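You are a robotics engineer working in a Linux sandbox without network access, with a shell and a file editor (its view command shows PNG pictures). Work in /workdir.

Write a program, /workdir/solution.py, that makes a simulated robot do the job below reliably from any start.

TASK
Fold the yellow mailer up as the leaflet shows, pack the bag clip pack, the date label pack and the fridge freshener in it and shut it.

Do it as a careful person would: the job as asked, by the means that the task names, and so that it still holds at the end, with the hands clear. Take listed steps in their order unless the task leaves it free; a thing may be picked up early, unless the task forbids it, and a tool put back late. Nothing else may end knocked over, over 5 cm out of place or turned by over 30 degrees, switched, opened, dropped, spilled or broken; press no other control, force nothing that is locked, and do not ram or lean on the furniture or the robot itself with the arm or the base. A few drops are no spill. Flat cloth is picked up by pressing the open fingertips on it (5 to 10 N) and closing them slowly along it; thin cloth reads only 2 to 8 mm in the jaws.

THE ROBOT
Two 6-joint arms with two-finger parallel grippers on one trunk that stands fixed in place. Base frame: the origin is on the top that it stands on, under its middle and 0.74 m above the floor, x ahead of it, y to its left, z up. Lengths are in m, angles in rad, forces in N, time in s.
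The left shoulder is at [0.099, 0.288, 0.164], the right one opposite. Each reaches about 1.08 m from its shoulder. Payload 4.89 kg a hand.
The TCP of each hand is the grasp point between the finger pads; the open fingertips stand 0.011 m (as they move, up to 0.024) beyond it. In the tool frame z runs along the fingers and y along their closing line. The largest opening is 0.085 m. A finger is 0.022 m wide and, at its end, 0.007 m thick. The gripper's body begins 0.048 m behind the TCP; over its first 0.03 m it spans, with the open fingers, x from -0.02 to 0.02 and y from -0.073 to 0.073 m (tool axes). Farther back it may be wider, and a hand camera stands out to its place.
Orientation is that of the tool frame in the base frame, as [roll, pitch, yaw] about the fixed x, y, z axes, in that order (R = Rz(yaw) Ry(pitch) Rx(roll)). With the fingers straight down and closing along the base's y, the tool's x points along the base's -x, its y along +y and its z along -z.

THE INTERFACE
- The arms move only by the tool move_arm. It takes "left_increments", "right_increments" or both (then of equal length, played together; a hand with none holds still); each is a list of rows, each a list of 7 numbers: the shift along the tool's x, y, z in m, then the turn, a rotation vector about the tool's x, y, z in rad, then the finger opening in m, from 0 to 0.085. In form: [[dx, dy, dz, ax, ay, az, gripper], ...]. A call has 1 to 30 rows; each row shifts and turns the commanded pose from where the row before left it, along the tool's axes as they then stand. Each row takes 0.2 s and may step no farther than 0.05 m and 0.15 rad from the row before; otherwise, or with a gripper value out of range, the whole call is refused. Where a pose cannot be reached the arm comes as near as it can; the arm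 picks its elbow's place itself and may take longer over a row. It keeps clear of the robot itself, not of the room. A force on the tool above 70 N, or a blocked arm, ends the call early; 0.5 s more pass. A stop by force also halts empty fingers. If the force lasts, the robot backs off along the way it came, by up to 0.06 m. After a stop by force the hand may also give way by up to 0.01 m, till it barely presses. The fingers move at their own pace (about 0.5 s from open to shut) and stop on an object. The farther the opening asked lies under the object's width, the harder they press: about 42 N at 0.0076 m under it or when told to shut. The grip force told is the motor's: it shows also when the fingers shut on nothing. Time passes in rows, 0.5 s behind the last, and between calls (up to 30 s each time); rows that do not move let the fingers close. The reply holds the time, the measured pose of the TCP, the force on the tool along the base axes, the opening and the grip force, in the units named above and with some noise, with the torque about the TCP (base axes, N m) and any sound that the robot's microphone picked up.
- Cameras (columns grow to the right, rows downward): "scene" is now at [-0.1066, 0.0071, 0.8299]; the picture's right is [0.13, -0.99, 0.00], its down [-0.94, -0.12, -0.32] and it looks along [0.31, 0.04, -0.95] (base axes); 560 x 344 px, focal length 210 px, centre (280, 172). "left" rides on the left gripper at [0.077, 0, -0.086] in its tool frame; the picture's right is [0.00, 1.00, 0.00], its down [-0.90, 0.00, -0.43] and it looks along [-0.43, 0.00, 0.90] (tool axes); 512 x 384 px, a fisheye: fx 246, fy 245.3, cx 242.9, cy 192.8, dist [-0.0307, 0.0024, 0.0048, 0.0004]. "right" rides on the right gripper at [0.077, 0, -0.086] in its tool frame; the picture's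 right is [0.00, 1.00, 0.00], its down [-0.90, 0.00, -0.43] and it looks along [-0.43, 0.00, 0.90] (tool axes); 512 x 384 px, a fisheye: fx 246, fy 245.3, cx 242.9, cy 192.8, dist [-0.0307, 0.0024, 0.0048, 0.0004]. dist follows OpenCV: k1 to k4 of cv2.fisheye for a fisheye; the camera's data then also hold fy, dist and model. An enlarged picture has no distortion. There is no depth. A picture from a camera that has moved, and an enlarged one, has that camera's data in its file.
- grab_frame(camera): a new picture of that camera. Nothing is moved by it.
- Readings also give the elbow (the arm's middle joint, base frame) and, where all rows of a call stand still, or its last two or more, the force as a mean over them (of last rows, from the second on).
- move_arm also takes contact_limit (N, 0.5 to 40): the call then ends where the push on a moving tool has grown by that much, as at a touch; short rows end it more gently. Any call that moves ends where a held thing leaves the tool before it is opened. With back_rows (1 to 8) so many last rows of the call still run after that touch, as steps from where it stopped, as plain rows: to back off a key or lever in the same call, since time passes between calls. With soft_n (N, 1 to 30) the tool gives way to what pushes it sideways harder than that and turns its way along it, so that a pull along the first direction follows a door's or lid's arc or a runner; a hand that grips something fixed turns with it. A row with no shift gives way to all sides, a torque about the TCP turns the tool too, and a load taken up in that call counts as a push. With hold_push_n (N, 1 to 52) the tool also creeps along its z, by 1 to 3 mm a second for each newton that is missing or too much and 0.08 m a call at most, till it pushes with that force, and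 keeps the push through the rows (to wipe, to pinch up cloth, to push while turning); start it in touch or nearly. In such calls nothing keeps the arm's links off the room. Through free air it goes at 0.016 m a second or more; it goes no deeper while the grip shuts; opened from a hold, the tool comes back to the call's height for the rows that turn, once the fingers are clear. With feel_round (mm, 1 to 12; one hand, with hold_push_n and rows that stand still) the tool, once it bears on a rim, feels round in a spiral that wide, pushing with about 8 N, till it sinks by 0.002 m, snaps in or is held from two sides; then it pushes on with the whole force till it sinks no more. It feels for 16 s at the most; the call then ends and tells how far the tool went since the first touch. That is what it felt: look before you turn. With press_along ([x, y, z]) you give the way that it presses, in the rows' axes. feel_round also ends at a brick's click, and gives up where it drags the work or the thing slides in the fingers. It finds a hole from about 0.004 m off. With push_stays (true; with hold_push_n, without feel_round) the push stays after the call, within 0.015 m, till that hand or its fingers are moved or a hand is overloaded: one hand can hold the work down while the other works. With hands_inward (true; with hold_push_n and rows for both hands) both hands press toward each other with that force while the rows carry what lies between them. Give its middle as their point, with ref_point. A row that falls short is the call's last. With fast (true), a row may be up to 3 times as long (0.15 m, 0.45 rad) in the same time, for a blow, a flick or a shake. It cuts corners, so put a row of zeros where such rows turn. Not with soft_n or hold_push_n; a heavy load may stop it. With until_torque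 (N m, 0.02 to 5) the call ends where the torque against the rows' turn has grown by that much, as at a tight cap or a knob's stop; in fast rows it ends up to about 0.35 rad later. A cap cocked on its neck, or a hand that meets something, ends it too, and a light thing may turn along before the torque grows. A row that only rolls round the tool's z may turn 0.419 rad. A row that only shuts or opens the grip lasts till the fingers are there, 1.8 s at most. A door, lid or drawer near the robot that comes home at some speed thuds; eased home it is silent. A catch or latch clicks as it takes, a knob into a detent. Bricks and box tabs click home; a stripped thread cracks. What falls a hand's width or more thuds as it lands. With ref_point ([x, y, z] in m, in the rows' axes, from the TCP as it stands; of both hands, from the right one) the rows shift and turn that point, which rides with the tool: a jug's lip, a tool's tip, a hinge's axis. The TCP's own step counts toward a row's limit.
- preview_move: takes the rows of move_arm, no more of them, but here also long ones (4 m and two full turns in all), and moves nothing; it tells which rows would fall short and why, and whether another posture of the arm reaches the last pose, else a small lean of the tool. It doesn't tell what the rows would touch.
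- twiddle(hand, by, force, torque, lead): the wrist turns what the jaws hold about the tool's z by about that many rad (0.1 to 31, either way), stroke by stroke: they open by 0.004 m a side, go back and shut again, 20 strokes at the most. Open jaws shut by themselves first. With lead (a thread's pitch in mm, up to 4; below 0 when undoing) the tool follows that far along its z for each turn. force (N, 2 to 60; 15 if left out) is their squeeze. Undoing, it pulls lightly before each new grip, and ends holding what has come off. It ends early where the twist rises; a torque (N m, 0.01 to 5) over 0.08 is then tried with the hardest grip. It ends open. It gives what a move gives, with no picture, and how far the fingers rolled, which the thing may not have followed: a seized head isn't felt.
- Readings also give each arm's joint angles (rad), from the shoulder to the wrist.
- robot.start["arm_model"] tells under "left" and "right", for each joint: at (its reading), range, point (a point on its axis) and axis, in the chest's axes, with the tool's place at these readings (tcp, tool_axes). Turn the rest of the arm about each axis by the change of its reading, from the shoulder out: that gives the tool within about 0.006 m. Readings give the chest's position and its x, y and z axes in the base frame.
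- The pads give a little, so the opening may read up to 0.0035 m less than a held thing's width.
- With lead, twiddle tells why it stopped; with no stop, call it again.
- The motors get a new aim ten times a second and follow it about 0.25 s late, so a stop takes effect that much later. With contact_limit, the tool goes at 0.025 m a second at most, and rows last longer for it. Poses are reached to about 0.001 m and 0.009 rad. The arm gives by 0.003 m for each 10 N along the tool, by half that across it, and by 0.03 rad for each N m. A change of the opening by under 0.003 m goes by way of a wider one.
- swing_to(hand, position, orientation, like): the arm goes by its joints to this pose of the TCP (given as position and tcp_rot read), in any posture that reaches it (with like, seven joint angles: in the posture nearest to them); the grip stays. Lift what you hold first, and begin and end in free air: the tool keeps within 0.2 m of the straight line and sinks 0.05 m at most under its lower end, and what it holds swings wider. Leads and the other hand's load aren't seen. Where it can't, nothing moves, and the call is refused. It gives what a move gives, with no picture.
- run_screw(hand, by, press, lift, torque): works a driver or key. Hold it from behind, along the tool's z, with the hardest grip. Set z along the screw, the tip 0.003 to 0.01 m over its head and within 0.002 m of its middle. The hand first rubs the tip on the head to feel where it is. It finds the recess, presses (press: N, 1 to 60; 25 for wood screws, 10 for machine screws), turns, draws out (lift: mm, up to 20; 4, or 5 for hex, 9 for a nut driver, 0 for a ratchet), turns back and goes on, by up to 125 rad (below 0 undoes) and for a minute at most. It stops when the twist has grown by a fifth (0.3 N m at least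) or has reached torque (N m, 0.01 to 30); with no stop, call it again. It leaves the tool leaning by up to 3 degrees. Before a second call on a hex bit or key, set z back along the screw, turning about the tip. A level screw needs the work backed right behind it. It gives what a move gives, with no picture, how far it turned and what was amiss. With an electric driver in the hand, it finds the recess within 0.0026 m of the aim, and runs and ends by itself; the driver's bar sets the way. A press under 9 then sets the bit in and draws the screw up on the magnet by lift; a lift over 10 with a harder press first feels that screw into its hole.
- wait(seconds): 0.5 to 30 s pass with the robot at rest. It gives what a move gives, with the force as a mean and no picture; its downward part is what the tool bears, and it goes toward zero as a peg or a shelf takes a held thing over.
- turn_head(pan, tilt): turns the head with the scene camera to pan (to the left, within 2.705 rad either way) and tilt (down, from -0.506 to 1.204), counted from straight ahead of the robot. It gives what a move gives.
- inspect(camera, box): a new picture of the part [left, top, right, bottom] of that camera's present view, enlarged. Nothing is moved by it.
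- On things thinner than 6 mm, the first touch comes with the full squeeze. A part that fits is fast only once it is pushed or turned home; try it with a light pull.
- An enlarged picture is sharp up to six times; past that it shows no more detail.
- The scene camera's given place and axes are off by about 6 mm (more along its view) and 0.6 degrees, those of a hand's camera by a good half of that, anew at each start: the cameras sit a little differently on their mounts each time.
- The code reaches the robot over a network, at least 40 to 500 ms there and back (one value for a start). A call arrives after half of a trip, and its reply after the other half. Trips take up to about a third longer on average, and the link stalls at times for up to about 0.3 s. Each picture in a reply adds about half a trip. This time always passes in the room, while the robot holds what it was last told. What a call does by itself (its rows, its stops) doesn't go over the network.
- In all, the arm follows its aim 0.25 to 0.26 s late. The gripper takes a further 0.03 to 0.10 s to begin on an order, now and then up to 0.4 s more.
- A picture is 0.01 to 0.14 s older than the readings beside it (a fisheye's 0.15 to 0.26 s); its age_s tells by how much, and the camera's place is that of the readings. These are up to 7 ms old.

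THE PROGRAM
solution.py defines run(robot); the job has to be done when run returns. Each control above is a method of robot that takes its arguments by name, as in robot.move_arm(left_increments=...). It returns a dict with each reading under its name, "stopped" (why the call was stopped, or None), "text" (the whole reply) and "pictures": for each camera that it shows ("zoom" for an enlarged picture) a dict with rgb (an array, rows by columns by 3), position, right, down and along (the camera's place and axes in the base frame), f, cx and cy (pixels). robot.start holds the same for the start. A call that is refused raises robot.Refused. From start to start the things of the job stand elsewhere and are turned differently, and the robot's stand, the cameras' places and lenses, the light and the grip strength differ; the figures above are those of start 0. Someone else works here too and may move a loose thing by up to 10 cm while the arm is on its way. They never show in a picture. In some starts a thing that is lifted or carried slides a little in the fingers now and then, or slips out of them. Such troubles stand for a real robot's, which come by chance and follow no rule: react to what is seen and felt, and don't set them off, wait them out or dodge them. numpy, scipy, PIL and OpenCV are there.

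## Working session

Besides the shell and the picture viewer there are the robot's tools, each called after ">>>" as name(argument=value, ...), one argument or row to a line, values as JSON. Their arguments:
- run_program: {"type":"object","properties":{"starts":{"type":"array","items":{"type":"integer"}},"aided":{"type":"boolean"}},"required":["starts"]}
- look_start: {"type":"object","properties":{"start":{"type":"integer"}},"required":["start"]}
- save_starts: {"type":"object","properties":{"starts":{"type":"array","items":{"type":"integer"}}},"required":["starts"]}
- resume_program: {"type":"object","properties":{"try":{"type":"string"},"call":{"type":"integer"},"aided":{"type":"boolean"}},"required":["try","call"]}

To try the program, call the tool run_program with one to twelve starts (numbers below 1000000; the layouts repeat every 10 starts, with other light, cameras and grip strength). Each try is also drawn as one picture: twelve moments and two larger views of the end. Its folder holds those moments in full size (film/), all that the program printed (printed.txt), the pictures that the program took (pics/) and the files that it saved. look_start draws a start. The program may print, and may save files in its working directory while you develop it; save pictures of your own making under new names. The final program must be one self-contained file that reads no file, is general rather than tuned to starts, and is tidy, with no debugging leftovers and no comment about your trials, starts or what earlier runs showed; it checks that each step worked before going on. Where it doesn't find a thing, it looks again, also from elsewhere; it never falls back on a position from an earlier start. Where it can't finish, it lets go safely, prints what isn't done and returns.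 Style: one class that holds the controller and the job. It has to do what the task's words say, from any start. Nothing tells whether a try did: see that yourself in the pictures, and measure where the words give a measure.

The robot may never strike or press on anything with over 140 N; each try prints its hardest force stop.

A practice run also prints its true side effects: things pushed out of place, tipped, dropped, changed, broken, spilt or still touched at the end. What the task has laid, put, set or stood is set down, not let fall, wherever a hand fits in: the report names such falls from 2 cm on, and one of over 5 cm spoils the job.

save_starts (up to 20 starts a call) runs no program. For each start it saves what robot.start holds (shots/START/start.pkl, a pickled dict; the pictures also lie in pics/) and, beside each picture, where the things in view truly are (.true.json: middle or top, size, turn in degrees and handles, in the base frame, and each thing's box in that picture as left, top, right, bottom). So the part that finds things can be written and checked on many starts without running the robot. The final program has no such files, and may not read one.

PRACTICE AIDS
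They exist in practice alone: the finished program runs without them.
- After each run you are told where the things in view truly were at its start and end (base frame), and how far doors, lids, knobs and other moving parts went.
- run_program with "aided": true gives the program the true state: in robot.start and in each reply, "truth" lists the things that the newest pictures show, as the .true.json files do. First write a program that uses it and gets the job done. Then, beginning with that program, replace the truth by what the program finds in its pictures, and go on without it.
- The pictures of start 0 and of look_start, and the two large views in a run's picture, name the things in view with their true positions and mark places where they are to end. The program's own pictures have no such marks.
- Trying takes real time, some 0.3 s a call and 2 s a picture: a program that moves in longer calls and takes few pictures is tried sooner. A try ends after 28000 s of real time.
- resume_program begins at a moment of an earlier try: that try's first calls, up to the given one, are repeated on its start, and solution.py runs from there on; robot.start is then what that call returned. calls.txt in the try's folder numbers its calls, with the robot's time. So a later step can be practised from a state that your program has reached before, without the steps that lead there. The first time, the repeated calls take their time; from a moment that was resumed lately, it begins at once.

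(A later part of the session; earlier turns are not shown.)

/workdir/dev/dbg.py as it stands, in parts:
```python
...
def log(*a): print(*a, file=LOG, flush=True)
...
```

```bash
cd /workdir; for s in 10 11 14 17 18; do echo == $s; awk '/MARK 2/{p=1} /MARK 4/{p=0} p' runs/065_start$s/log.txt | grep "fold_front\|fold_back\|TRUTH\|locate\|follow" | grep -v "note" | sed 's/  LOOK [0-9]* locate clock/LK/; s/TRUTH locate//; s/; the comm.*//' | cut -c1-125 | head -$((s==10?30:22)); done
```

```text
== 10
LK 283.2 pics 3 cpu 1 share 0.84 front~0.4 err [-0.6 -0.7 -0.6]
   M[-1.  1.  2.]/-88.0/t0 front=8
LK 289.7 pics 3 cpu 0 share 0.93 err [ 0.1 -0.8 -0.6]
   M[-1. -0.  2.]/-88.0/t0 front=8
LK 317.0 pics 3 cpu 1 share 0.75 front~0.4 err [ 0.  -0.9 -0.6]
   M[-1. -0.  2.]/-88.0/t0 front=23
328.9 fold_front l [ 30 -15  35] e [  0.3 -13.2   8.7] F [1 0 4] w0.1  26 (left hand): the force on the tool passed 
LK 333.5 pics 3 cpu 1 share 0.79 front~0.5 err [-0.2 -0.9  0. ] front-21 Rfe+7 Lfe+9 OVERRIDE front OVERRIDE Rfe OVERRIDE Lfe
   M[-1.  0.  2.]/-88.0/t0 front=72 Rfe=-5 Lfe=-5
LK 355.1 pics 3 cpu 1 share 0.85 err [-0.4 -0.9  0.2]
   M[-1.  0.  2.]/-90.0/t0 front=73 Rfe=-5 Lfe=-5
376.0 fold_front l [28 -4 29] e [ 0.1 -2.2  2.9] F [  0 -10   6] w0.1 H[ 4  3 35] 
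  TRUTH over M[-3.  6.  2.]/-90.0/t0 front=151 Rfe=-42 Lfe=-42
379.7 fold_front l [ 28 -95 113] e [-0.4 -0.9  0.2] F [0 0 0] w0.1 H[ 5  3 35] 
LK 382.8 pics 4 cpu 2 share 0.66 front~0.9 err [-0.8  0.1  0.2] front-22 Rfe+8 Rwin-4 Lfe+13 OVERRIDE front OVERRIDE Rfe OVER
   M[0. 1. 2.]/-90.0/t0 front=82 Rfe=-18 Lfe=-18
  TRUTH rising M[0. 1. 3.]/-90.0/t0 flap=4 Rfe=-18 lid=12 back=50 front=82
  TRUTH up M[0. 1. 2.]/-90.0/t0 flap=3 Rfe=-18 lid=8 front=82 back=130
LK 411.5 pics 3 cpu 2 share 0.73 back~0.5 lid~0.7 flap~0.6 err [ 0.6 -0.8  0.2] Rbe-3
   M[-1. -1.  2.]/-90.0/t0 Rfe=-18 front=82 back=59
428.7 fold_back l [80  5 34] e [-0.3  5.   6.9] F [-6 15 16] w0.0 H[ 4 -5 35] 
  TRUTH over M[ -1. -11.   2.]/-87.0/t0 Rbe=-17 back=146 Rfe=-18 front=81 Lbe=-17
431.9 fold_back l [ 80 143  76] e [-0.1 -0.9 -1. ] F [-1  1  0] w0.0 H[ 4 -6 34] 
LK 431.9 pics 3 cpu 2 share 0.72 back~0.4 lid~0.6 flap~1.1 err [-0.3 -0.9 -0.4] Rwin+3 flap+4
   M[-1.  0.  2.]/-87.0/t0 Rbe=-6 Rfe=-18 back=74 front=81 Lbe=-6
== 11
LK 551.7 pics 3 cpu 1 share 0.78 front~0.4 err [ 0.2 -0.8  0.4]
   M[-1. -0.  2.]/-93.0/t0 front=16
564.6 fold_front l [26 -6 27] e [-0.3 -4.9  1.2] F [  1 -17   4] w0.0 H[ 1  7 35] 
  TRUTH over M[-2.  5.  2.]/-93.0/t0 front=152 Rfe=-46 Lfe=-46
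568.4 fold_front l [ 26 -96 114] e [-0.6 -1.4  0.8] F [0 0 0] w0.0 H[ 0  6 35] 
LK 568.4 pics 3 cpu 1 share 0.69 front~1.0 err [-1.1  0.2  0.4] front-34 Rfe+18 Rwin-5 OVERRIDE front OVERRIDE Rfe
   M[0. 1. 2.]/-93.0/t0 front=80 Rfe=-20
  TRUTH rising M[0. 0. 3.]/-93.0/t0 flap=4 Rout=-2 Rfe=-20 lid=12 back=50 front=80
  TRUTH up M[0. 0. 2.]/-93.0/t0 flap=3 Rfe=-20 lid=8 front=80 back=129
LK 599.5 pics 3 cpu 2 share 0.74 back~0.5 lid~0.8 flap~0.6 err [ 0.3 -0.7  0.4] flap+3 Rbe-4
   M[-1. -0.  2.]/-93.0/t0 Rfe=-20 front=80 back=59
617.2 fold_back l [78  8 32] e [-1.5  7.1  5.3] F [-6 15 18] w0.0 H[ 4 -4 35] 
  TRUTH over M[ -1. -10.   2.]/-90.0/t0 Rbe=-17 back=146 Rfe=-20 front=79 Lbe=-17
620.5 fold_back l [ 79 145  78] e [-1.2  1.1 -0. ] F [0 0 0] w0.0 H[ 4 -4 35] 
LK 620.5 pics 3 cpu 1 share 0.68 back~0.4 lid~0.6 flap~1.2 err [-0.3 -1.4 -0.2]
   M[-1.  0.  2.]/-90.0/t0 Rbe=-6 Rfe=-20 back=75 front=79
== 14
LK 305.4 pics 3 cpu 1 share 0.77 front~0.4 err [ 0.3 -0.5  0.1]
   M[-0. -0.  2.]/-88.0/t0 front=18
318.8 fold_front l [28 -6 27] e [-0.2 -4.3  1. ] F [  0 -14   4] w0.0 H[ 2  5 37] 
  TRUTH over M[-1.  5.  2.]/-88.0/t0 front=152 Rfe=-47 Lfe=-47
322.8 fold_front l [ 27 -94 113] e [-1.4 -0.1 -0.3] F [1 0 0] w0.0 H[ 2  5 38] 
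LK 326.2 pics 4 cpu 1 share 0.66 front~0.7 err [ 0.1  0.8 -0. ] front-24 Rfe+16 Rwin-4 OVERRIDE front OVERRIDE Rfe
   M[ 1. -0.  2.]/-88.0/t0 front=80 Rfe=-21
LK 350.9 pics 3 cpu 0 share 0.82 err [-0.3 -0.6  0.3] Lfe+22 OVERRIDE Lfe
   M[-1.  0.  2.]/-90.0/t0 front=81 Rfe=-21 Lfe=-21
  TRUTH rising M[-1.  0.  2.]/-90.0/t0 flap=4 Rfe=-21 lid=12 back=50 front=80
  TRUTH up M[-2.  0.  2.]/-90.0/t0 flap=3 Rfe=-21 lid=8 front=80 back=130
LK 382.3 pics 3 cpu 2 share 0.73 back~0.5 lid~0.8 flap~0.7 err [ 0.8 -0.6  0.2] Rbe-4
   M[-1. -1.  2.]/-90.0/t0 Rfe=-21 front=80 back=60
400.2 fold_back l [79  7 33] e [-0.6  6.2  5.8] F [-3 13 14] w0.0 H[ 2 -5 36] 
  TRUTH over M[ -1. -11.   2.]/-88.0/t0 Rbe=-17 back=145 Rfe=-21 front=80 Lbe=-17
403.8 fold_back l [ 80 144  79] e [-0.   0.7  0.5] F [-1  0  0] w0.0 H[ 3 -5 34] 
LK 403.8 pics 3 cpu 2 share 0.68 back~0.3 lid~0.5 flap~0.8 err [-0.  -0.9  0.5] flap+4
   M[-1.  0.  2.]/-88.0/t0 Rbe=-6 Rfe=-21 back=76 front=80
== 17
LK 251.5 pics 3 cpu 1 share 0.84 front~0.3 err [-0.8 -1.2  0.3]
   M[-1.  1.  2.]/-90.0/t0 front=19
265.7 fold_front l [27 -6 28] e [-0.5 -4.3  1.5] F [  1 -16   4] w0.0 H[ 2  6 36] 
  TRUTH over M[-2.  6.  2.]/-90.0/t0 front=152 Rfe=-45 Lfe=-45
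269.9 fold_front l [ 28 -93 114] e [-0.3  1.3  1. ] F [1 0 0] w0.0 H[ 1  6 36] 
LK 269.9 pics 3 cpu 1 share 0.72 front~0.3 err [-0.6 -0.2  0.2] Rfe+20 Rwin-5 OVERRIDE Rfe
   M[-0.  1.  2.]/-90.0/t0 front=81 Rfe=-20
LK 301.7 pics 3 cpu 1 share 0.84 lid~0.7 flap~1.1 err [ 0.9 -0.6  0. ]
   M[-1. -1.  2.]/-90.0/t0 front=81 Rfe=-20 lid=8
LK 318.1 pics 3 cpu 0 share 0.89 err [ 1.  -0.8  0.1]
   M[-1. -1.  2.]/-90.0/t0 Rfe=-20 lid=8 front=81
LK 327.1 pics 3 cpu 0 share 0.89 err [ 0.9 -0.8  0. ]
   M[-1. -1.  2.]/-90.0/t0 Rfe=-20 lid=8 front=81
LK 337.0 pics 3 cpu 0 share 0.90 err [ 0.9 -0.8  0.1]
   M[-1. -1.  2.]/-90.0/t0 Rfe=-20 lid=8 front=81
LK 346.8 pics 3 cpu 0 share 0.89 err [ 0.9 -0.9  0.1]
   M[-1. -1.  2.]/-90.0/t0 Rfe=-20 lid=8 front=81
LK 357.1 pics 3 cpu 1 share 0.89 err [ 0.9 -1.   0.1]
   M[-1. -1.  2.]/-90.0/t0 Rfe=-20 lid=8 front=81
== 18
LK 250.9 pics 3 cpu 1 share 0.82 front~0.4 err [-0.5 -1.5  0.3]
   M[-1.  1.  2.]/-91.0/t0 front=18
264.6 fold_front l [ 28 -11  33] e [-0.6 -9.5  6.6] F [ 0 -3  6] w0.0 H[0 0 3] 27 (right hand): the force on the tool passed
LK 271.2 pics 3 cpu 1 share 0.85 front~0.8 err [-0.4 -1.4 -0.1]
   M[-1.  0.  2.]/-90.0/t0 front=77 Rfe=-9 Lfe=-9
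LK 296.9 pics 3 cpu 0 share 0.88 err [ 0.2 -1.9  0.4]
   M[-2. -0.  2.]/-90.0/t0 front=77 Rfe=-9 Lfe=-9
319.1 fold_front l [ 28 -17  34] e [  0.7 -15.4   7.4] F [-1 -1  3] w0.1  18 (right hand): the force on the tool passed
LK 324.1 pics 3 cpu 1 share 0.85 front~0.7 err [-0.9 -1.3 -0.2] front+3
   M[-1.  1.  2.]/-89.0/t0 front=78 Rfe=-9 Lfe=-9
340.9 fold_front l [30 -5 28] e [ 0.6 -3.2  2.2] F [  0 -14   4] w0.1 H[ 4  3 32] 
  TRUTH over M[-3.  7.  2.]/-89.0/t0 front=151 Rfe=-43 Lfe=-43
345.1 fold_front l [ 30 -94 113] e [ 0.2 -0.3  0.6] F [1 1 0] w0.1 H[ 4  2 33] 
LK 345.1 pics 3 cpu 1 share 0.75 front~0.2 err [-1.  -0.7  0.1] Rwin-3
   M[-1.  1.  2.]/-89.0/t0 front=85 Rfe=-19 Lfe=-19
LK 373.8 pics 3 cpu 1 share 0.87 err [ 0.  -1.7  0.3]
   M[-2. -0.  2.]/-90.0/t0 front=85 Rfe=-19 Lfe=-19
LK 412.7 pics 3 cpu 1 share 0.84 lid~0.7 flap~1.1 err [ 0.3 -1.4  0.3]
   M[-1. -0.  2.]/-90.0/t0 front=85 Rfe=-19 lid=9
  TRUTH rising M[-1. -0.  2.]/-90.0/t0 flap=5 Rfe=-19 lid=37 front=85 back=30
  TRUTH up M[-1. -0.  2.]/-90.0/t0 flap=4 Rfe=-19 lid=32 front=85 back=112
LK 448.1 pics 3 cpu 1 share 0.80 back~0.5 lid~0.8 flap~0.6 err [-1.  -0.8  0.4] flap+5 Rwin+4 lid-3 Lwin+3
```

```bash
cd /workdir; cat > dev/lg.sh <<'E'
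# sh dev/lg.sh RUN_startS t0 t1  : compact log between two clocks
awk -v a=$2 -v b=$3 '{ if ($1 ~ /^[0-9.]+$/) t=$1; else if ($1=="LOOK") t=$5; if (t+0>=a && t+0<=b) print }' /workdir/runs/$1/log.txt | grep -v "${V:- travel \| bear_down \| lean_on \| press \| scoop \|going on\| release \| draw_back }" | sed "s/  LOOK \([0-9]*\) \([a-z_]*\) clock/LK\1 \2/; s/TRUTH locate//; s/; the comm.*//; s/ cpu [0-9]*//; s/'//g; s/  */ /g; s/\[ /[/g; s/\. / /g" | cut -c1-${W:-150}
E
grep MARK runs/065_start14/log.txt; sh dev/lg.sh 065_start14 404 800
```

```text
#### MARK 0 survey () clock 0.0
#### MARK 1 lay_out () clock 25.5
#### MARK 2 front_wall () clock 272.6
#### MARK 3 back_wall () clock 326.2
#### MARK 4 side_wall (1,) clock 403.8
#### MARK 5 side_wall (-1,) clock 655.5
LK27 confirm 428.5 pics 3 share 0.74 err [1 -1.9 0.5] flap+4
432.4 pinch_front l [51 -56 45] e [0.5 0.1 -0.4] F [0 0 0] w35.5 
433.7 squeeze l [51 -56 45] e [-0 -0 0.2] F [0 -1 -1] w2.7/35N 
436.5 lead l [50 -56 45] e [0 0.5 0 ] F [0 0 1] w2.7/35N 
437.7 unpinch l [50 -56 45] e [0 -0 0.] F [0 0 0] w35.0 
439.1 unpinch l [50 -56 110] e [-0.4 -0.2 0.2] F [-1 0 1] w35.0 
LK28 locate 439.1 pics 3 share 0.70 err [-0.4 -0.8 -0.2] flap+3
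 M[-1 0 2.]/-90.0/t0 front=81 Rfe=-21 back=71 Rbe=-6 Lfe=-21
LK29 confirm 450.0 pics 3 share 0.64 err [-0.4 -0.8 -0.2]
461.6 fold_ear r [69 37 15] e [0 0.2 -0.3] F [1 0 0] w0.0 H[-1 -3 24] 
 TRUTH ear M[-1 0 2.]/-90.0/t0 Rbe=152 front=80 back=67 Lfe=-21 Lbe=-6 Rfe=-21
465.2 fold_ear r [194 34 76] e [0.5 -0.2 -1.4] F [0 0 -1] w0.0 H[-2 -2 24] 
LK30 locate 465.2 pics 3 share 0.65 Rbe~0.7 err [0.3 0.4 -0.1]
 M[0 -0 2.]/-90.0/t0 front=80 back=67 Lfe=-21 Lbe=-6 Rbe=80
478.0 fold_ear r [72 -32 16] e [-0.1 0.4 0.6] F [1 0 1] w0.0 H[-2 -1 24] 
 TRUTH ear M[0 -0 2.]/-90.0/t0 Rfe=152 Rbe=80 front=75 back=67 Lfe=-21 Lbe=-6
482.1 fold_ear r [179 -47 88] e [-0.5 0.2 -0.3] F [-1 1 0] w0.0 H[-2 -2 25] 
LK31 locate 488.5 pics 4 share 0.62 Rfe~0.7 err [0.1 0.6 -0.3] back+3 lid-5 flap+5 Lwin+3
 M[1 -0 2.]/-90.0/t0 front=75 back=67 Lfe=-21 Lbe=-6 Rfe=83 Rbe=80
LK32 locate 531.0 pics 6 share 0.68 Rout~0.4 Rinn~4.1 err [-1.2 0.2 -0.3] Rinn-6 Rtop+7 lid-4 flap+4 OVERRIDE Rtop
 M[0 1 2.]/-90.0/t0 front=75 Rinn=15 back=67 Lfe=-21 Lbe=-6 Rfe=83 Rbe=80
540.4 raise_side r [230 0 3] e [0 -0 -0.1] F [0 2 1] w60.4 H[-1 -2 31] 
551.2 raise_side r [186 -1 44] e [-0.9 -0.5 0.1] F [1 1 0] w29.5 H[-2 -2 31] 
 TRUTH standing M[0 1 2.]/-90.0/t0 Rinn=55 Rtop=8 Rout=7 front=75 back=67 Rfe=83 Lfe=-21 Rbe=80 Lbe=-6
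552.9 squeeze r [188 -1 44] e [1.8 -0.1 0.2] F [5 0 0] w2.8/35N H[-1 -3 31] 
556.6 raise_side r [114 0 115] e [0.2 -0.2 -2.1] F [-1 1 -7] w2.8/35N H[1 -3 33] 
 TRUTH up M[0 1 3.]/-90.0/t1 Rinn=23 front=77 Lout=2 back=67 Rout=77 Lfe=-20 Rfe=86 Lbe=-6 Rbe=84
558.5 raise_side r [163 0 98] e [-1.4 -0 0.3] F [-7 0 -8] w2.8/35N H[1 -3 32] 
560.4 raise_side r [163 0 98] e [-1.5 0.2 0.4] F [0 0 0] w60.0 H[-2 -2 30] 
561.5 raise_side r [189 1 147] e [1.8 0.9 0.3] F [0 0 1] w60.0 H[-2 -3 29] 
LK33 locate 579.7 pics 6 share 0.68 Rout~0.3 Rinn~3.0 err [-0.5 0.1 -0.3] Rinn-10 Rtop+11 lid-3 flap+3 OVERRIDE Rinn OVERRIDE Rtop
 M[0 0 2.]/-90.0/t0 front=77 Rinn=29 back=67 Lfe=-20 Lbe=-6 Rfe=83 Rbe=80
593.7 roll_side r [109 2 100] e [0.8 0.5 0.9] F [0 1 0] w64.9 H[-2 -1 30] 
597.3 roll_side r [81 3 50] e [-0.2 0.7 -0.1] F [0 0 2] w49.7 H[-2 -1 30] 
 TRUTH rolled M[0 0 2.]/-90.0/t0 Rinn=112 Rtop=10 Rout=89 Rfe=89 Rbe=89 front=77 back=67 Lfe=-20 Lbe=-6
607.6 pinch_front l [-40 -57 45] e [0.4 -0.5 0.1] F [-1 0 0] w34.9 
609.0 squeeze l [-40 -57 45] e [-0.1 0.2 0.1] F [0 0 0] w2.6/35N 
610.1 unpinch l [-40 -57 45] e [0 0 0.] F [-1 0 0] w34.9 
611.5 unpinch l [-40 -57 111] e [-0.1 -0.4 0.9] F [0 0 0] w34.9 
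620.5 hold_back_wall l [-90 57 27] e [0.8 0.3 -0.6] F [0 0 0] w39.7 
621.9 squeeze l [-90 57 28] e [0.4 -0.1 1.1] F [3 0 2] w3.2/35N H[-2 0 2] 
623.4 lock_side r [92 0 36] e [-1.4 0.1 0.3] F [-4 1 1] w36.0/2N H[2 -2 8] 
624.5 lock_side r [94 -1 35] e [0.9 -1.1 -0.9] F [6 -2 2] w9.1/40N H[-5 1 5] 
625.5 lock_side r [97 0 35] e [-2.1 -0.2 -1 ] F [-7 1 1] w9.1/40N H[5 0 4] 
 TRUTH shut M[-3 0 2.]/-90.0/t0 Rinn=122 Rtop=58 Rout=90 Rfe=90 Rbe=90 Lwin=-12 back=89
627.4 lock_side r [97 0 35] e [-2.4 -0.3 -1.3] F [-3 1 -1] w14.4/2N H[2 -1 6] 
629.0 lock_side r [99 0 16] e [-1 -0.2 0.2] F [-2 0 3] w14.4/2N H[2 -1 5] 
630.1 lock_side r [98 0 16] e [-1.8 -0.2 -0.3] F [-3 0 2] w9.3/3N H[5 -1 8] 
631.3 lock_side r [98 0 14] e [-1.6 0.2 1.3] F [-6 -1 4] w9.3/3N H[4 -1 7] 
632.5 lock_side r [98 0 13] e [-1.7 -0.1 4.4] F [-3 -1 10] w9.3/3N H[3 -3 8] 
633.6 lock_side r [98 0 12] e [-1.8 0 6.1] F [-3 -3 16] w9.7/3N H[3 -1 5] 
634.8 lock_side r [98 0 11] e [-1.7 0 8.7] F [1 -1 24] w9.7/2N H[3 -2 7] heard: click, click
 TRUTH pressed M[-3 0 2.]/-90.0/t0 Rout=90 Rinn=100 Rfe=90 Rbe=90 Rtop=80 Lwin=-12 back=89 front=83
636.4 lock_side r [98 0 11] e [-1.5 -0.1 3 ] F [-1 -1 9] w16.5 H[2 -3 8] 
638.0 lock_side r [99 0 36] e [-0.3 -0.4 -0.4] F [0 0 1] w16.5 H[1 0 9] 
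639.3 lock_side r [99 0 30] e [-0.7 -0.3 0.2] F [-1 0 -1] w16.5 H[-1 -1 6] 
640.6 squeeze r [98 0 30] e [-0.9 0.5 0.2] F [-7 1 0] w9.4/40N H[5 -1 7] 
LK34 locate 655.5 pics 5 share 0.67 err [-0.2 1.1 -0.5] Rinn-8 Rtop+8 OVERRIDE Rinn OVERRIDE Rtop
 M[1 0 2.]/-90.0/t0 Rinn=109 Rout=90 Rtop=71 Rbe=90 Rfe=90 back=89 front=83
#### MARK 5 side_wall (-1,) clock 655.5
668.8 bend_lid_back l [-50 111 126] e [0.1 -0.8 0.7] F [0 -2 2] w0.1 
 TRUTH lid back M[1 1 2.]/-91.0/t1 Rinn=110 Rout=90 Rtop=70 Rfe=90 Rbe=90 lid=-34 front=83 back=82
670.9 bend_lid_back l [-50 38 153] e [-0.1 -0.3 -0.5] F [-1 0 0] w0.1 
LK35 locate 686.8 pics 5 share 0.62 lid~0.6 flap~1.2 err [1.5 0.6 0.5] flap+3
 M[1 -2 2.]/-91.0/t0 Rinn=110 Rout=90 Rtop=70 Rfe=90 Rbe=90 lid=-15 front=83 back=82
700.1 lead r [100 0 30] e [0.4 -0.1 0.1] F [-1 0 4] w9.0/39N 
701.0 bring_to r [100 0 30] e [0.4 -0.2 2.9] F [1 -4 16] w9.0/40N 
LK36 locate 701.0 pics 3 share 0.71 err [1.5 1.7 -0 ] flap+3
 M[2 -2 2.]/-90.0/t0 Rinn=111 Rout=90 Rtop=69 Rfe=90 Rbe=90 front=83 back=82 lid=-15
714.8 fold_ear l [-69 31 14] e [-0.5 -1 -0.7] F [0 -1 0] w0.0 H[1 1 8] 
 TRUTH ear M[2 -1 2.]/-90.0/t0 Rinn=112 Rout=90 Rtop=68 Lbe=150 Rbe=90 Rfe=90 back=82 Lfe=-21
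718.4 fold_ear l [-194 30 78] e [-0 -0.2 0.6] F [0 0 0] w0.0 H[1 1 8] 
LK37 locate 718.4 pics 3 share 0.63 Lbe~0.6 err [0.1 0.9 -0.1] Rinn-3 Rtop+3
 M[1 -0 2.]/-90.0/t0 Rinn=112 Rout=90 Rtop=68 Rbe=90 Rfe=90 back=82 front=82
730.5 fold_ear l [-72 -31 14] e [0.1 0.6 -1.2] F [0 2 -1] w0.0 H[-1 -2 6] 
 TRUTH ear M[1 -1 2.]/-90.0/t0 Rinn=112 Rout=90 Rtop=68 Lfe=150 Rbe=90 Rfe=90 Lbe=79 front=82
734.5 fold_ear l [-179 -47 88] e [-0 -0.2 -0.4] F [0 0 0] w0.0 H[1 2 6] 
LK38 locate 740.9 pics 4 share 0.62 Lfe~0.9 err [1.4 0.2 0.2] Rinn-3 Rtop+4 lid-3
 M[0 -1 2.]/-90.0/t0 Rinn=113 Rout=90 Rtop=67 Rbe=90 Rfe=90 Lfe=79 back=82 front=82 lid=-15
LK39 locate 781.2 pics 6 share 0.63 Lout~0.4 Linn~4.2 err [0.6 0.5 0.2] Rinn-5 Rtop+5 Linn-6 Ltop+7 lid-3 OVERRIDE Ltop
 M[0 -1 2.]/-90.0/t0 Rinn=114 Rout=90 Rtop=66 Rfe=90 Rbe=90 Linn=14 front=82 back=82 lid=-15 Lfe=79
 note RETRY the card lies too flat for a finger to get under it [side_wall, raise_side, under_edge]
LK40 locate 781.2 pics 3 share 0.66 err [1.1 0.4 0 ] Rinn-5 Rtop+5
 M[0 -1 2.]/-90.0/t0 Rinn=114 Rout=90 Rtop=66 Rfe=90 Rbe=90 front=82 back=82 lid=-15
793.7 raise_side l [-227 0 4] e [0.2 -0.1 0.3] F [0 -1 1] w60.2 H[1 -4 10] 
```

```bash
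cd /workdir; for s in 10 11 15 18 19; do echo == $s $(grep "squeeze r" runs/065_start$s/log.txt | tail -1 | grep -o "w[0-9./]*N"); awk '/MARK 5/{p=1} p' runs/065_start$s/log.txt | grep -o "Rtop=[0-9]*" | tr '\n' ' ' | sed 's/Rtop=//g'; echo;  awk '/MARK 5/{p=1} p' runs/065_start$s/log.txt | grep -o "Ltop=[0-9]*" | tr '\n' ' ' | sed 's/Ltop=//g'; echo; done; sh dev/lg.sh 065_start14 793 900; W=130 sh dev/lg.sh 065_start18 700 1200 | grep -v "lock_side\|take \|set_down\|raise_side\|fold_ear" | awk '/MARK 6/{p=1} p'
```

```text
== 10 w9.2/24N
69 68 68 68 67 67 66 65 64 65 64 63 63 62 62 62 62 62 62 62 
8 10 57 76 79 79 79 79 79 79 
== 11 w9.1/30N
70 70 69 69 69 68 68 66 66 66 64 64 64 62 62 62 62 62 62 62 
9 2 12 58 79 80 80 80 80 80 80 
== 15 w9.6/30N
71 71 70 70 70 69 69 68 68 68 67 67 67 66 66 41 41 41 41 
8 11 58 80 80 79 78 78 78 78 78 78 77 77 77 77 76 75 75 75 75 75 75 75 75 
== 18 w9.6/38N
78 78 78 77 77 77 77 77 77 76 76 75 75 75 75 75 74 74 74 74 74 74 74 74 74 74 74 74 
10 10 58 81 81 81 80 80 80 79 78 78 78 78 78 
== 19 w9.6/28N
79 79 79 78 78 78 78 77 77 77 77 76 76 76 75 75 75 75 75 75 
10 10 58 83 82 82 82 82 82 
793.7 raise_side l [-227 0 4] e [0.2 -0.1 0.3] F [0 -1 1] w60.2 H[1 -4 10] 
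801.9 raise_side l [-186 0 44] e [0.6 0 -0.1] F [-1 0 0] w30.1 H[1 1 2] 
 TRUTH standing M[0 -1 2.]/-90.0/t0 Rinn=114 Rout=90 Linn=48 Rtop=65 Rbe=90 Rfe=90 Ltop=9 Lout=10 Lbe=79 Lfe=79
803.6 squeeze l [-186 0 44] e [-0.1 -0.1 0.1] F [-1 0 1] w3.3/35N H[0 -1 6] 
807.4 raise_side l [-114 0 116] e [-0.4 -0 -1.4] F [-1 0 -4] w2.9/35N H[0 0 5] 
 TRUTH up M[-2 -0 6.]/-90.0/t2 Rinn=114 Rout=90 Linn=22 Rtop=66 Rbe=90 Rfe=90 Lout=77 Lbe=87 Lfe=87
809.5 raise_side l [-163 0 97] e [1.1 0.1 -0.2] F [3 1 -3] w2.9/34N H[-2 0 5] 
810.8 raise_side l [-164 0 97] e [-0.1 0.3 -0.6] F [0 1 0] w60.5 H[-2 -1 3] 
812.0 raise_side l [-188 0 146] e [0.1 -0.1 -0.1] F [0 -1 0] w60.5 H[1 -3 8] 
LK41 locate 829.5 pics 6 share 0.67 Lout~0.3 Linn~3.1 err [1.1 0.5 0.2] Rinn-6 Rtop+6 Linn-10 Ltop+11 OVERRIDE Rtop OVERRIDE Linn OVERRIDE Ltop
 M[0 -1 2.]/-90.0/t0 Rinn=115 Rout=90 Rtop=65 Rbe=90 Rfe=90 Linn=28 back=82 front=82 lid=-15 Lfe=79
843.9 roll_side l [-109 2 99] e [-0.7 0.3 0.1] F [-1 0 0] w65.4 H[1 -1 4] 
847.5 roll_side l [-81 3 50] e [0.6 0.6 -0.4] F [0 1 2] w49.9 H[0 -5 9] 
 TRUTH rolled M[0 -0 2.]/-90.0/t0 Rinn=116 Rout=90 Linn=112 Ltop=10 Rtop=64 Rfe=90 Rbe=90 Lout=88 Lfe=89 Lbe=89 front=82
849.9 lock_side l [-92 1 36] e [0.9 0.5 0.3] F [4 0 2] w36.9 H[-1 -3 8] 
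851.1 lock_side l [-97 0 35] e [-4.1 -0.2 -1 ] F [-13 0 4] w9.3/40N H[10 -1 4] 
852.0 lock_side l [-99 0 35] e [0 -0.3 -0.9] F [0 -1 1] w9.3/40N H[2 0 3] 
 TRUTH shut M[0 -1 2.]/-90.0/t0 Rinn=116 Rout=90 Linn=122 Ltop=58 Lout=90 Rtop=64 Lfe=90 Rbe=90 Rfe=90 Lbe=90
853.9 lock_side l [-99 1 36] e [0.9 0.6 0.2] F [1 -1 0] w14.0 H[-2 -1 5] 
855.4 lock_side l [-100 0 17] e [-0.3 0.4 1 ] F [1 0 1] w14.0 H[-1 -3 6] 
856.6 lock_side l [-100 0 17] e [-0 -0.1 -0.3] F [-1 1 -1] w9.3/4N H[0 -3 8] 
857.8 lock_side l [-100 0 15] e [0.2 0.1 1.9] F [-2 -1 4] w9.2/3N 
858.9 lock_side l [-100 1 13] e [0.2 0.5 3.5] F [0 -1 10] w9.2/3N H[0 0 4] 
860.1 lock_side l [-100 1 12] e [0 0.3 6.2] F [-2 -2 17] w9.5/4N H[1 -2 4] 
861.2 lock_side l [-100 0 12] e [0.2 0.2 9.3] F [-5 -2 22] w9.3/4N H[1 -2 8] 
862.4 lock_side l [-99 0 12] e [0.5 0 12.4] F [-8 -3 33] w9.3/5N H[1 -1 5] 
863.6 lock_side l [-99 0 11] e [0.5 -0.2 15.4] F [-6 2 37] w9.5/5N H[2 -2 8] 
864.8 lock_side l [-99 0 11] e [0.7 -0.3 18.3] F [-7 -2 46] w9.5/6N 
 TRUTH pressed M[0 -0 2.]/-90.0/t0 Lout=90 Linn=102 Rinn=116 Rout=90 Rtop=64 Lfe=90 Rbe=90 Rfe=90 Ltop=77 Lbe=90 front=82
866.9 lock_side l [-98 0 10] e [2 -0.4 11.9] F [-3 -1 30] w15.9 H[2 -2 8] heard: click, click
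868.7 lock_side l [-100 0 36] e [-0 -0.2 -0.3] F [0 0 0] w15.9 H[0 -1 3] 
870.1 lock_side l [-100 0 30] e [-0.2 0 0.3] F [0 -2 0] w15.9 H[0 -3 7] 
871.3 squeeze l [-100 0 30] e [-0 -0.1 0 ] F [0 1 -1] w9.4/40N H[1 1 4] 
LK42 locate 871.3 pics 3 share 0.39 err [1.1 0.5 0.2] Rinn-7 OVERRIDE Rinn
 M[0 -1 2.]/-90.0/t0 Rinn=116 Rout=90 Linn=101 Lout=90 Ltop=79 Rtop=63 Lbe=90 Rbe=90 Rfe=90 Lfe=90
 note RETRY the mailer is not seen well enough [side_wall, locate, record, locate, expect]
LK43 locate 871.3 pics 3 share 0.39 err [1.1 0.5 0.2]
 M[0 -1 2.]/-90.0/t0 Rinn=116 Rout=90 Linn=101 Lout=90 Ltop=79 Rtop=63 Lbe=90 Rbe=90 Rfe=90 Lfe=90
 note RETRY the mailer is not seen well enough [locate, record, locate, expect]
LK44 locate 871.3 pics 3 share 0.40 err [1.1 0.5 0.2]
 M[0 -1 2.]/-90.0/t0 Rinn=117 Rout=90 Linn=101 Lout=90 Ltop=79 Rtop=63 Lbe=90 Rbe=90 Rfe=90 Lfe=90
 note RETRY the mailer is not seen well enough [locate, record, locate, expect]
LK45 locate 871.3 pics 3 share 0.40 err [1.1 0.5 0.2]
 M[0 -1 2.]/-90.0/t0 Rinn=117 Rout=90 Linn=101 Lout=90 Ltop=79 Rtop=63 Lbe=90 Rbe=90 Rfe=90 Lfe=90
 note RETRY the mailer is not seen well enough [locate, record, locate, expect]
LK46 locate 871.3 pics 3 share 0.41 err [1.1 0.5 0.2]
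 M[0 -1 2.]/-90.0/t0 Rinn=117 Rout=90 Linn=101 Lout=90 Ltop=79 Rtop=63 Lbe=90 Rbe=90 Rfe=90 Lfe=90
 note RETRY the mailer is not seen well enough [locate, record, locate, expect]
882.7 unpinch l [-100 0 30] e [-0 -0 0.] F [1 0 0] w35.3 H[0 0 5] 
884.0 unpinch l [-100 0 96] e [-0.4 0 0.3] F [0 0 -1] w35.3 H[1 -3 6] 
891.6 unpinch r [100 -2 28] e [0.5 -0 0.7] F [0 0 1] w34.7 
893.0 unpinch r [101 -2 92] e [0.9 0.6 -1 ] F [1 0 0] w35.0 
END 897.5
#### MARK 6 pack_in (date label pack,) clock 904.3
908.0 unpinch r [101 -1 28] e [0 -0.1 -0 ] F [0 0 0] w35.2 
909.4 unpinch r [102 -1 93] e [0.1 0.2 -0.1] F [0 0 0] w35.2 
918.0 lead l [-99 -1 30] e [0.3 -0.9 0.2] F [0 -1 1] w9.8/38N 
919.0 bring_to l [-99 0 30] e [0.6 -0.5 2.9] F [-1 -3 9] w9.8/37N 
LK45 locate 919.0 pics 3 share 0.77 err [1.6 1 0.6] lid-4 Rinn-4 Rtop+5
 M[1 -2 2.]/-90.0/t0 Linn=100 Lout=90 Ltop=81 Lbe=90 Lfe=90 back=83 front=83 lid=-14 Rinn=106 Rtop=74
922.8 unpinch l [-99 -2 30] e [1.1 -0.1 2.8] F [-1 0 0] w35.3 
924.2 unpinch l [-101 -1 93] e [-1.3 0.5 -1.9] F [0 -1 0] w35.3 
LK46 look_at_pack 930.2 pics 1 dat [10.2 10.2 -0.2]
#### MARK 7 pack_in (fridge freshener,) clock 954.2
PARK fridge freshener None
LK47 look_at_pack 964.2 pics 1 share 0.79 fri [-0.2 0.2 -3.1]
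972.2 drag_pack r [264 67 19] e [-0.1 0.1 2.3] F [3 -1 7] w0.1 
LK48 look_at_pack 974.5 pics 1 fri [2.9 0 -0.1]
PARK drag fridge freshener [0.1967 -0.4233 -6.6 ] [0.3089 -0.265 -4.1 ]
LK49 look_at_pack 979.3 pics 1 fri [-1.8 -1 -0.1]
#### MARK 8 pack_in (bag clip pack,) clock 1004.8
LK50 look_at_pack 1016.4 pics 1 share 0.77 bag [3 -0.6 0.6]
#### MARK 9 shut () clock 1043.8
LK51 locate 1043.8 pics 3 share 0.78 err [0.5 -0.1 -0.1] lid-4 Rtop+5 flap+3 Rinn-4
 M[-0 -1 2.]/-89.0/t0 lid=-14 back=83 Ltop=80 Rtop=74 front=83 Linn=100 Rinn=106 Lbe=90 Lout=90 Rbe=90
LK52 confirm 1057.6 pics 3 share 0.72 err [0.5 -0.1 -0.1] flap+3 lid-4
1069.5 fold_wing r [55 74 134] e [-0.2 -0.1 0.5] F [0 -1 1] w0.0 H[-2 -3 18] 
 TRUTH wing M[1 -2 2.]/-90.0/t0 Ltop=80 Rwin=172 Linn=100 Lout=90 Lfe=90 lid=-19 Lbe=90 Rtop=74 Rbe=90
1072.9 fold_wing r [142 80 185] e [0.1 0.5 -0.2] F [0 1 0] w0.0 H[-1 -4 18] 
LK53 locate 1072.9 pics 3 share 0.81 Rwin~0.4 err [0.5 0.4 0.4]
 M[0 -1 2.]/-90.0/t0 Ltop=80 Linn=100 Lout=90 Lfe=90 Lbe=90 Rwin=92 front=83 back=83 lid=-14
LK54 confirm 1087.7 pics 3 share 0.73 err [0.5 0.4 0.4] Rtop+6 Rinn-4
1099.5 fold_wing l [-55 73 134] e [-0.6 -0.4 0.4] F [-1 0 0] w0.3 H[1 -2 16] 
 TRUTH wing M[-1 -2 2.]/-89.0/t0 Rtop=74 Lwin=171 Rinn=106 Rout=90 Rfe=90 lid=-18 Rbe=90 Rwin=92 Ltop=79 Lbe=90
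1102.9 fold_wing l [-142 78 185] e [0.4 -0.9 -0.2] F [0 0 0] w0.3 H[1 -2 17] 
LK55 locate 1102.9 pics 3 share 0.76 Lwin~0.4 err [0.3 -0.1 -0.1] Rtop+5 Rinn-4
 M[-0 -0 2.]/-89.0/t0 Rtop=74 Rinn=106 Rout=90 Rfe=90 Rbe=90 Rwin=92 Lwin=92 front=83 back=83 lid=-13
1112.8 fold_flap l [0 114 204] e [-0.3 0.4 -0.2] F [0 -1 0] w39.5 H[1 -2 17] 
1114.0 squeeze l [0 114 204] e [0 0.1 0.1] F [0 0 1] w2.8/33N H[0 -2 17] 
1118.2 fold_flap l [0 101 176] e [0.4 -0.6 3.1] F [1 1 6] w3.1/33N H[1 -2 16] 
 TRUTH flap M[-0 2 2.]/-90.0/t0 flap=103 Rtop=74 Rinn=106 Rout=90 Rfe=90 lid=-26 Rbe=90 Rwin=92 Lwin=92 front=83 back=83
1121.0 fold_flap l [0 104 198] e [-0.2 -0 1.7] F [-2 3 5] w3.1/33N H[1 -1 16] 
1122.8 fold_flap l [0 104 198] e [-0.4 -0.5 1.5] F [0 0 1] w50.7 H[1 -2 16] 
1124.3 fold_flap l [0 76 250] e [0.4 -0.1 -1.2] F [0 0 0] w50.7 H[1 0 15] 
LK56 locate 1124.3 pics 3 share 0.74 flap~0.6 err [-0.1 0.5 0.5] Rtop+5 Rinn-4 Lwin-5
 M[1 0 2.]/-90.0/t0 Rtop=74 Rinn=106 Rout=90 Rfe=90 flap=52 Rbe=90 Rwin=92 front=83 back=83 lid=-12 Lwin=92
1142.0 lower_lid l [0 -6 143] e [-0.1 -0.8 1.2] F [0 -1 4] w44.8 H[1 0 15] 
 TRUTH closing M[1 0 2.]/-90.0/t0 Rtop=74 Rwin=92 flap=96 Rinn=106 Rout=90 Rfe=90 lid=39 Rbe=90 Lwin=92 front=83 Ltop=78
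1145.3 lower_lid l [0 -16 113] e [-0 -0.8 1.1] F [0 -3 3] w44.8 H[1 -1 16] 
 TRUTH closing M[1 0 2.]/-90.0/t0 Rtop=74 Rwin=92 flap=110 lid=55 Rinn=106 Rout=90 Rfe=90 Rbe=90 front=83 Lwin=92 Ltop=78
1148.7 lower_lid l [0 -36 96] e [-0.1 0.3 1 ] F [1 -1 4] w44.5 H[0 -1 15] 
 TRUTH closing M[1 0 2.]/-90.0/t0 Rtop=74 Rwin=92 lid=73 flap=98 Rinn=106 Rout=90 Rfe=90 Rbe=90 front=83 Lwin=92 Ltop=78
1151.8 lower_lid l [0 -39 80] e [-0 -0.1 0.7] F [0 -1 3] w44.5 H[0 -1 16] 
 TRUTH closing M[1 0 2.]/-90.0/t0 Rtop=74 lid=90 Rwin=92 Rinn=106 Rout=90 Rfe=90 flap=89 front=83 Rbe=90 Ltop=78 back=90
1153.4 lower_lid l [0 -38 76] e [-0.1 0.5 1.3] F [1 1 5] w44.7 H[1 0 15] 
1158.6 lower_lid l [-1 -38 175] e [-0.7 0.5 -0.3] F [1 0 -1] w44.5 H[0 0 15] 
LK57 locate 1161.1 pics 3 share 0.77 lid~0.4 err [-0.8 1.4 0.2] Rtop+6 lid-7 Rinn-4 Lwin-5 OVERRIDE lid
 M[1 1 2.]/-90.0/t0 Rtop=74 lid=92 Rwin=92 Rinn=106 Rout=90 Rfe=90 Ltop=78 flap=87 front=83 Rbe=90 Lwin=92 back=90 Lfe=90
END 1172.9
```

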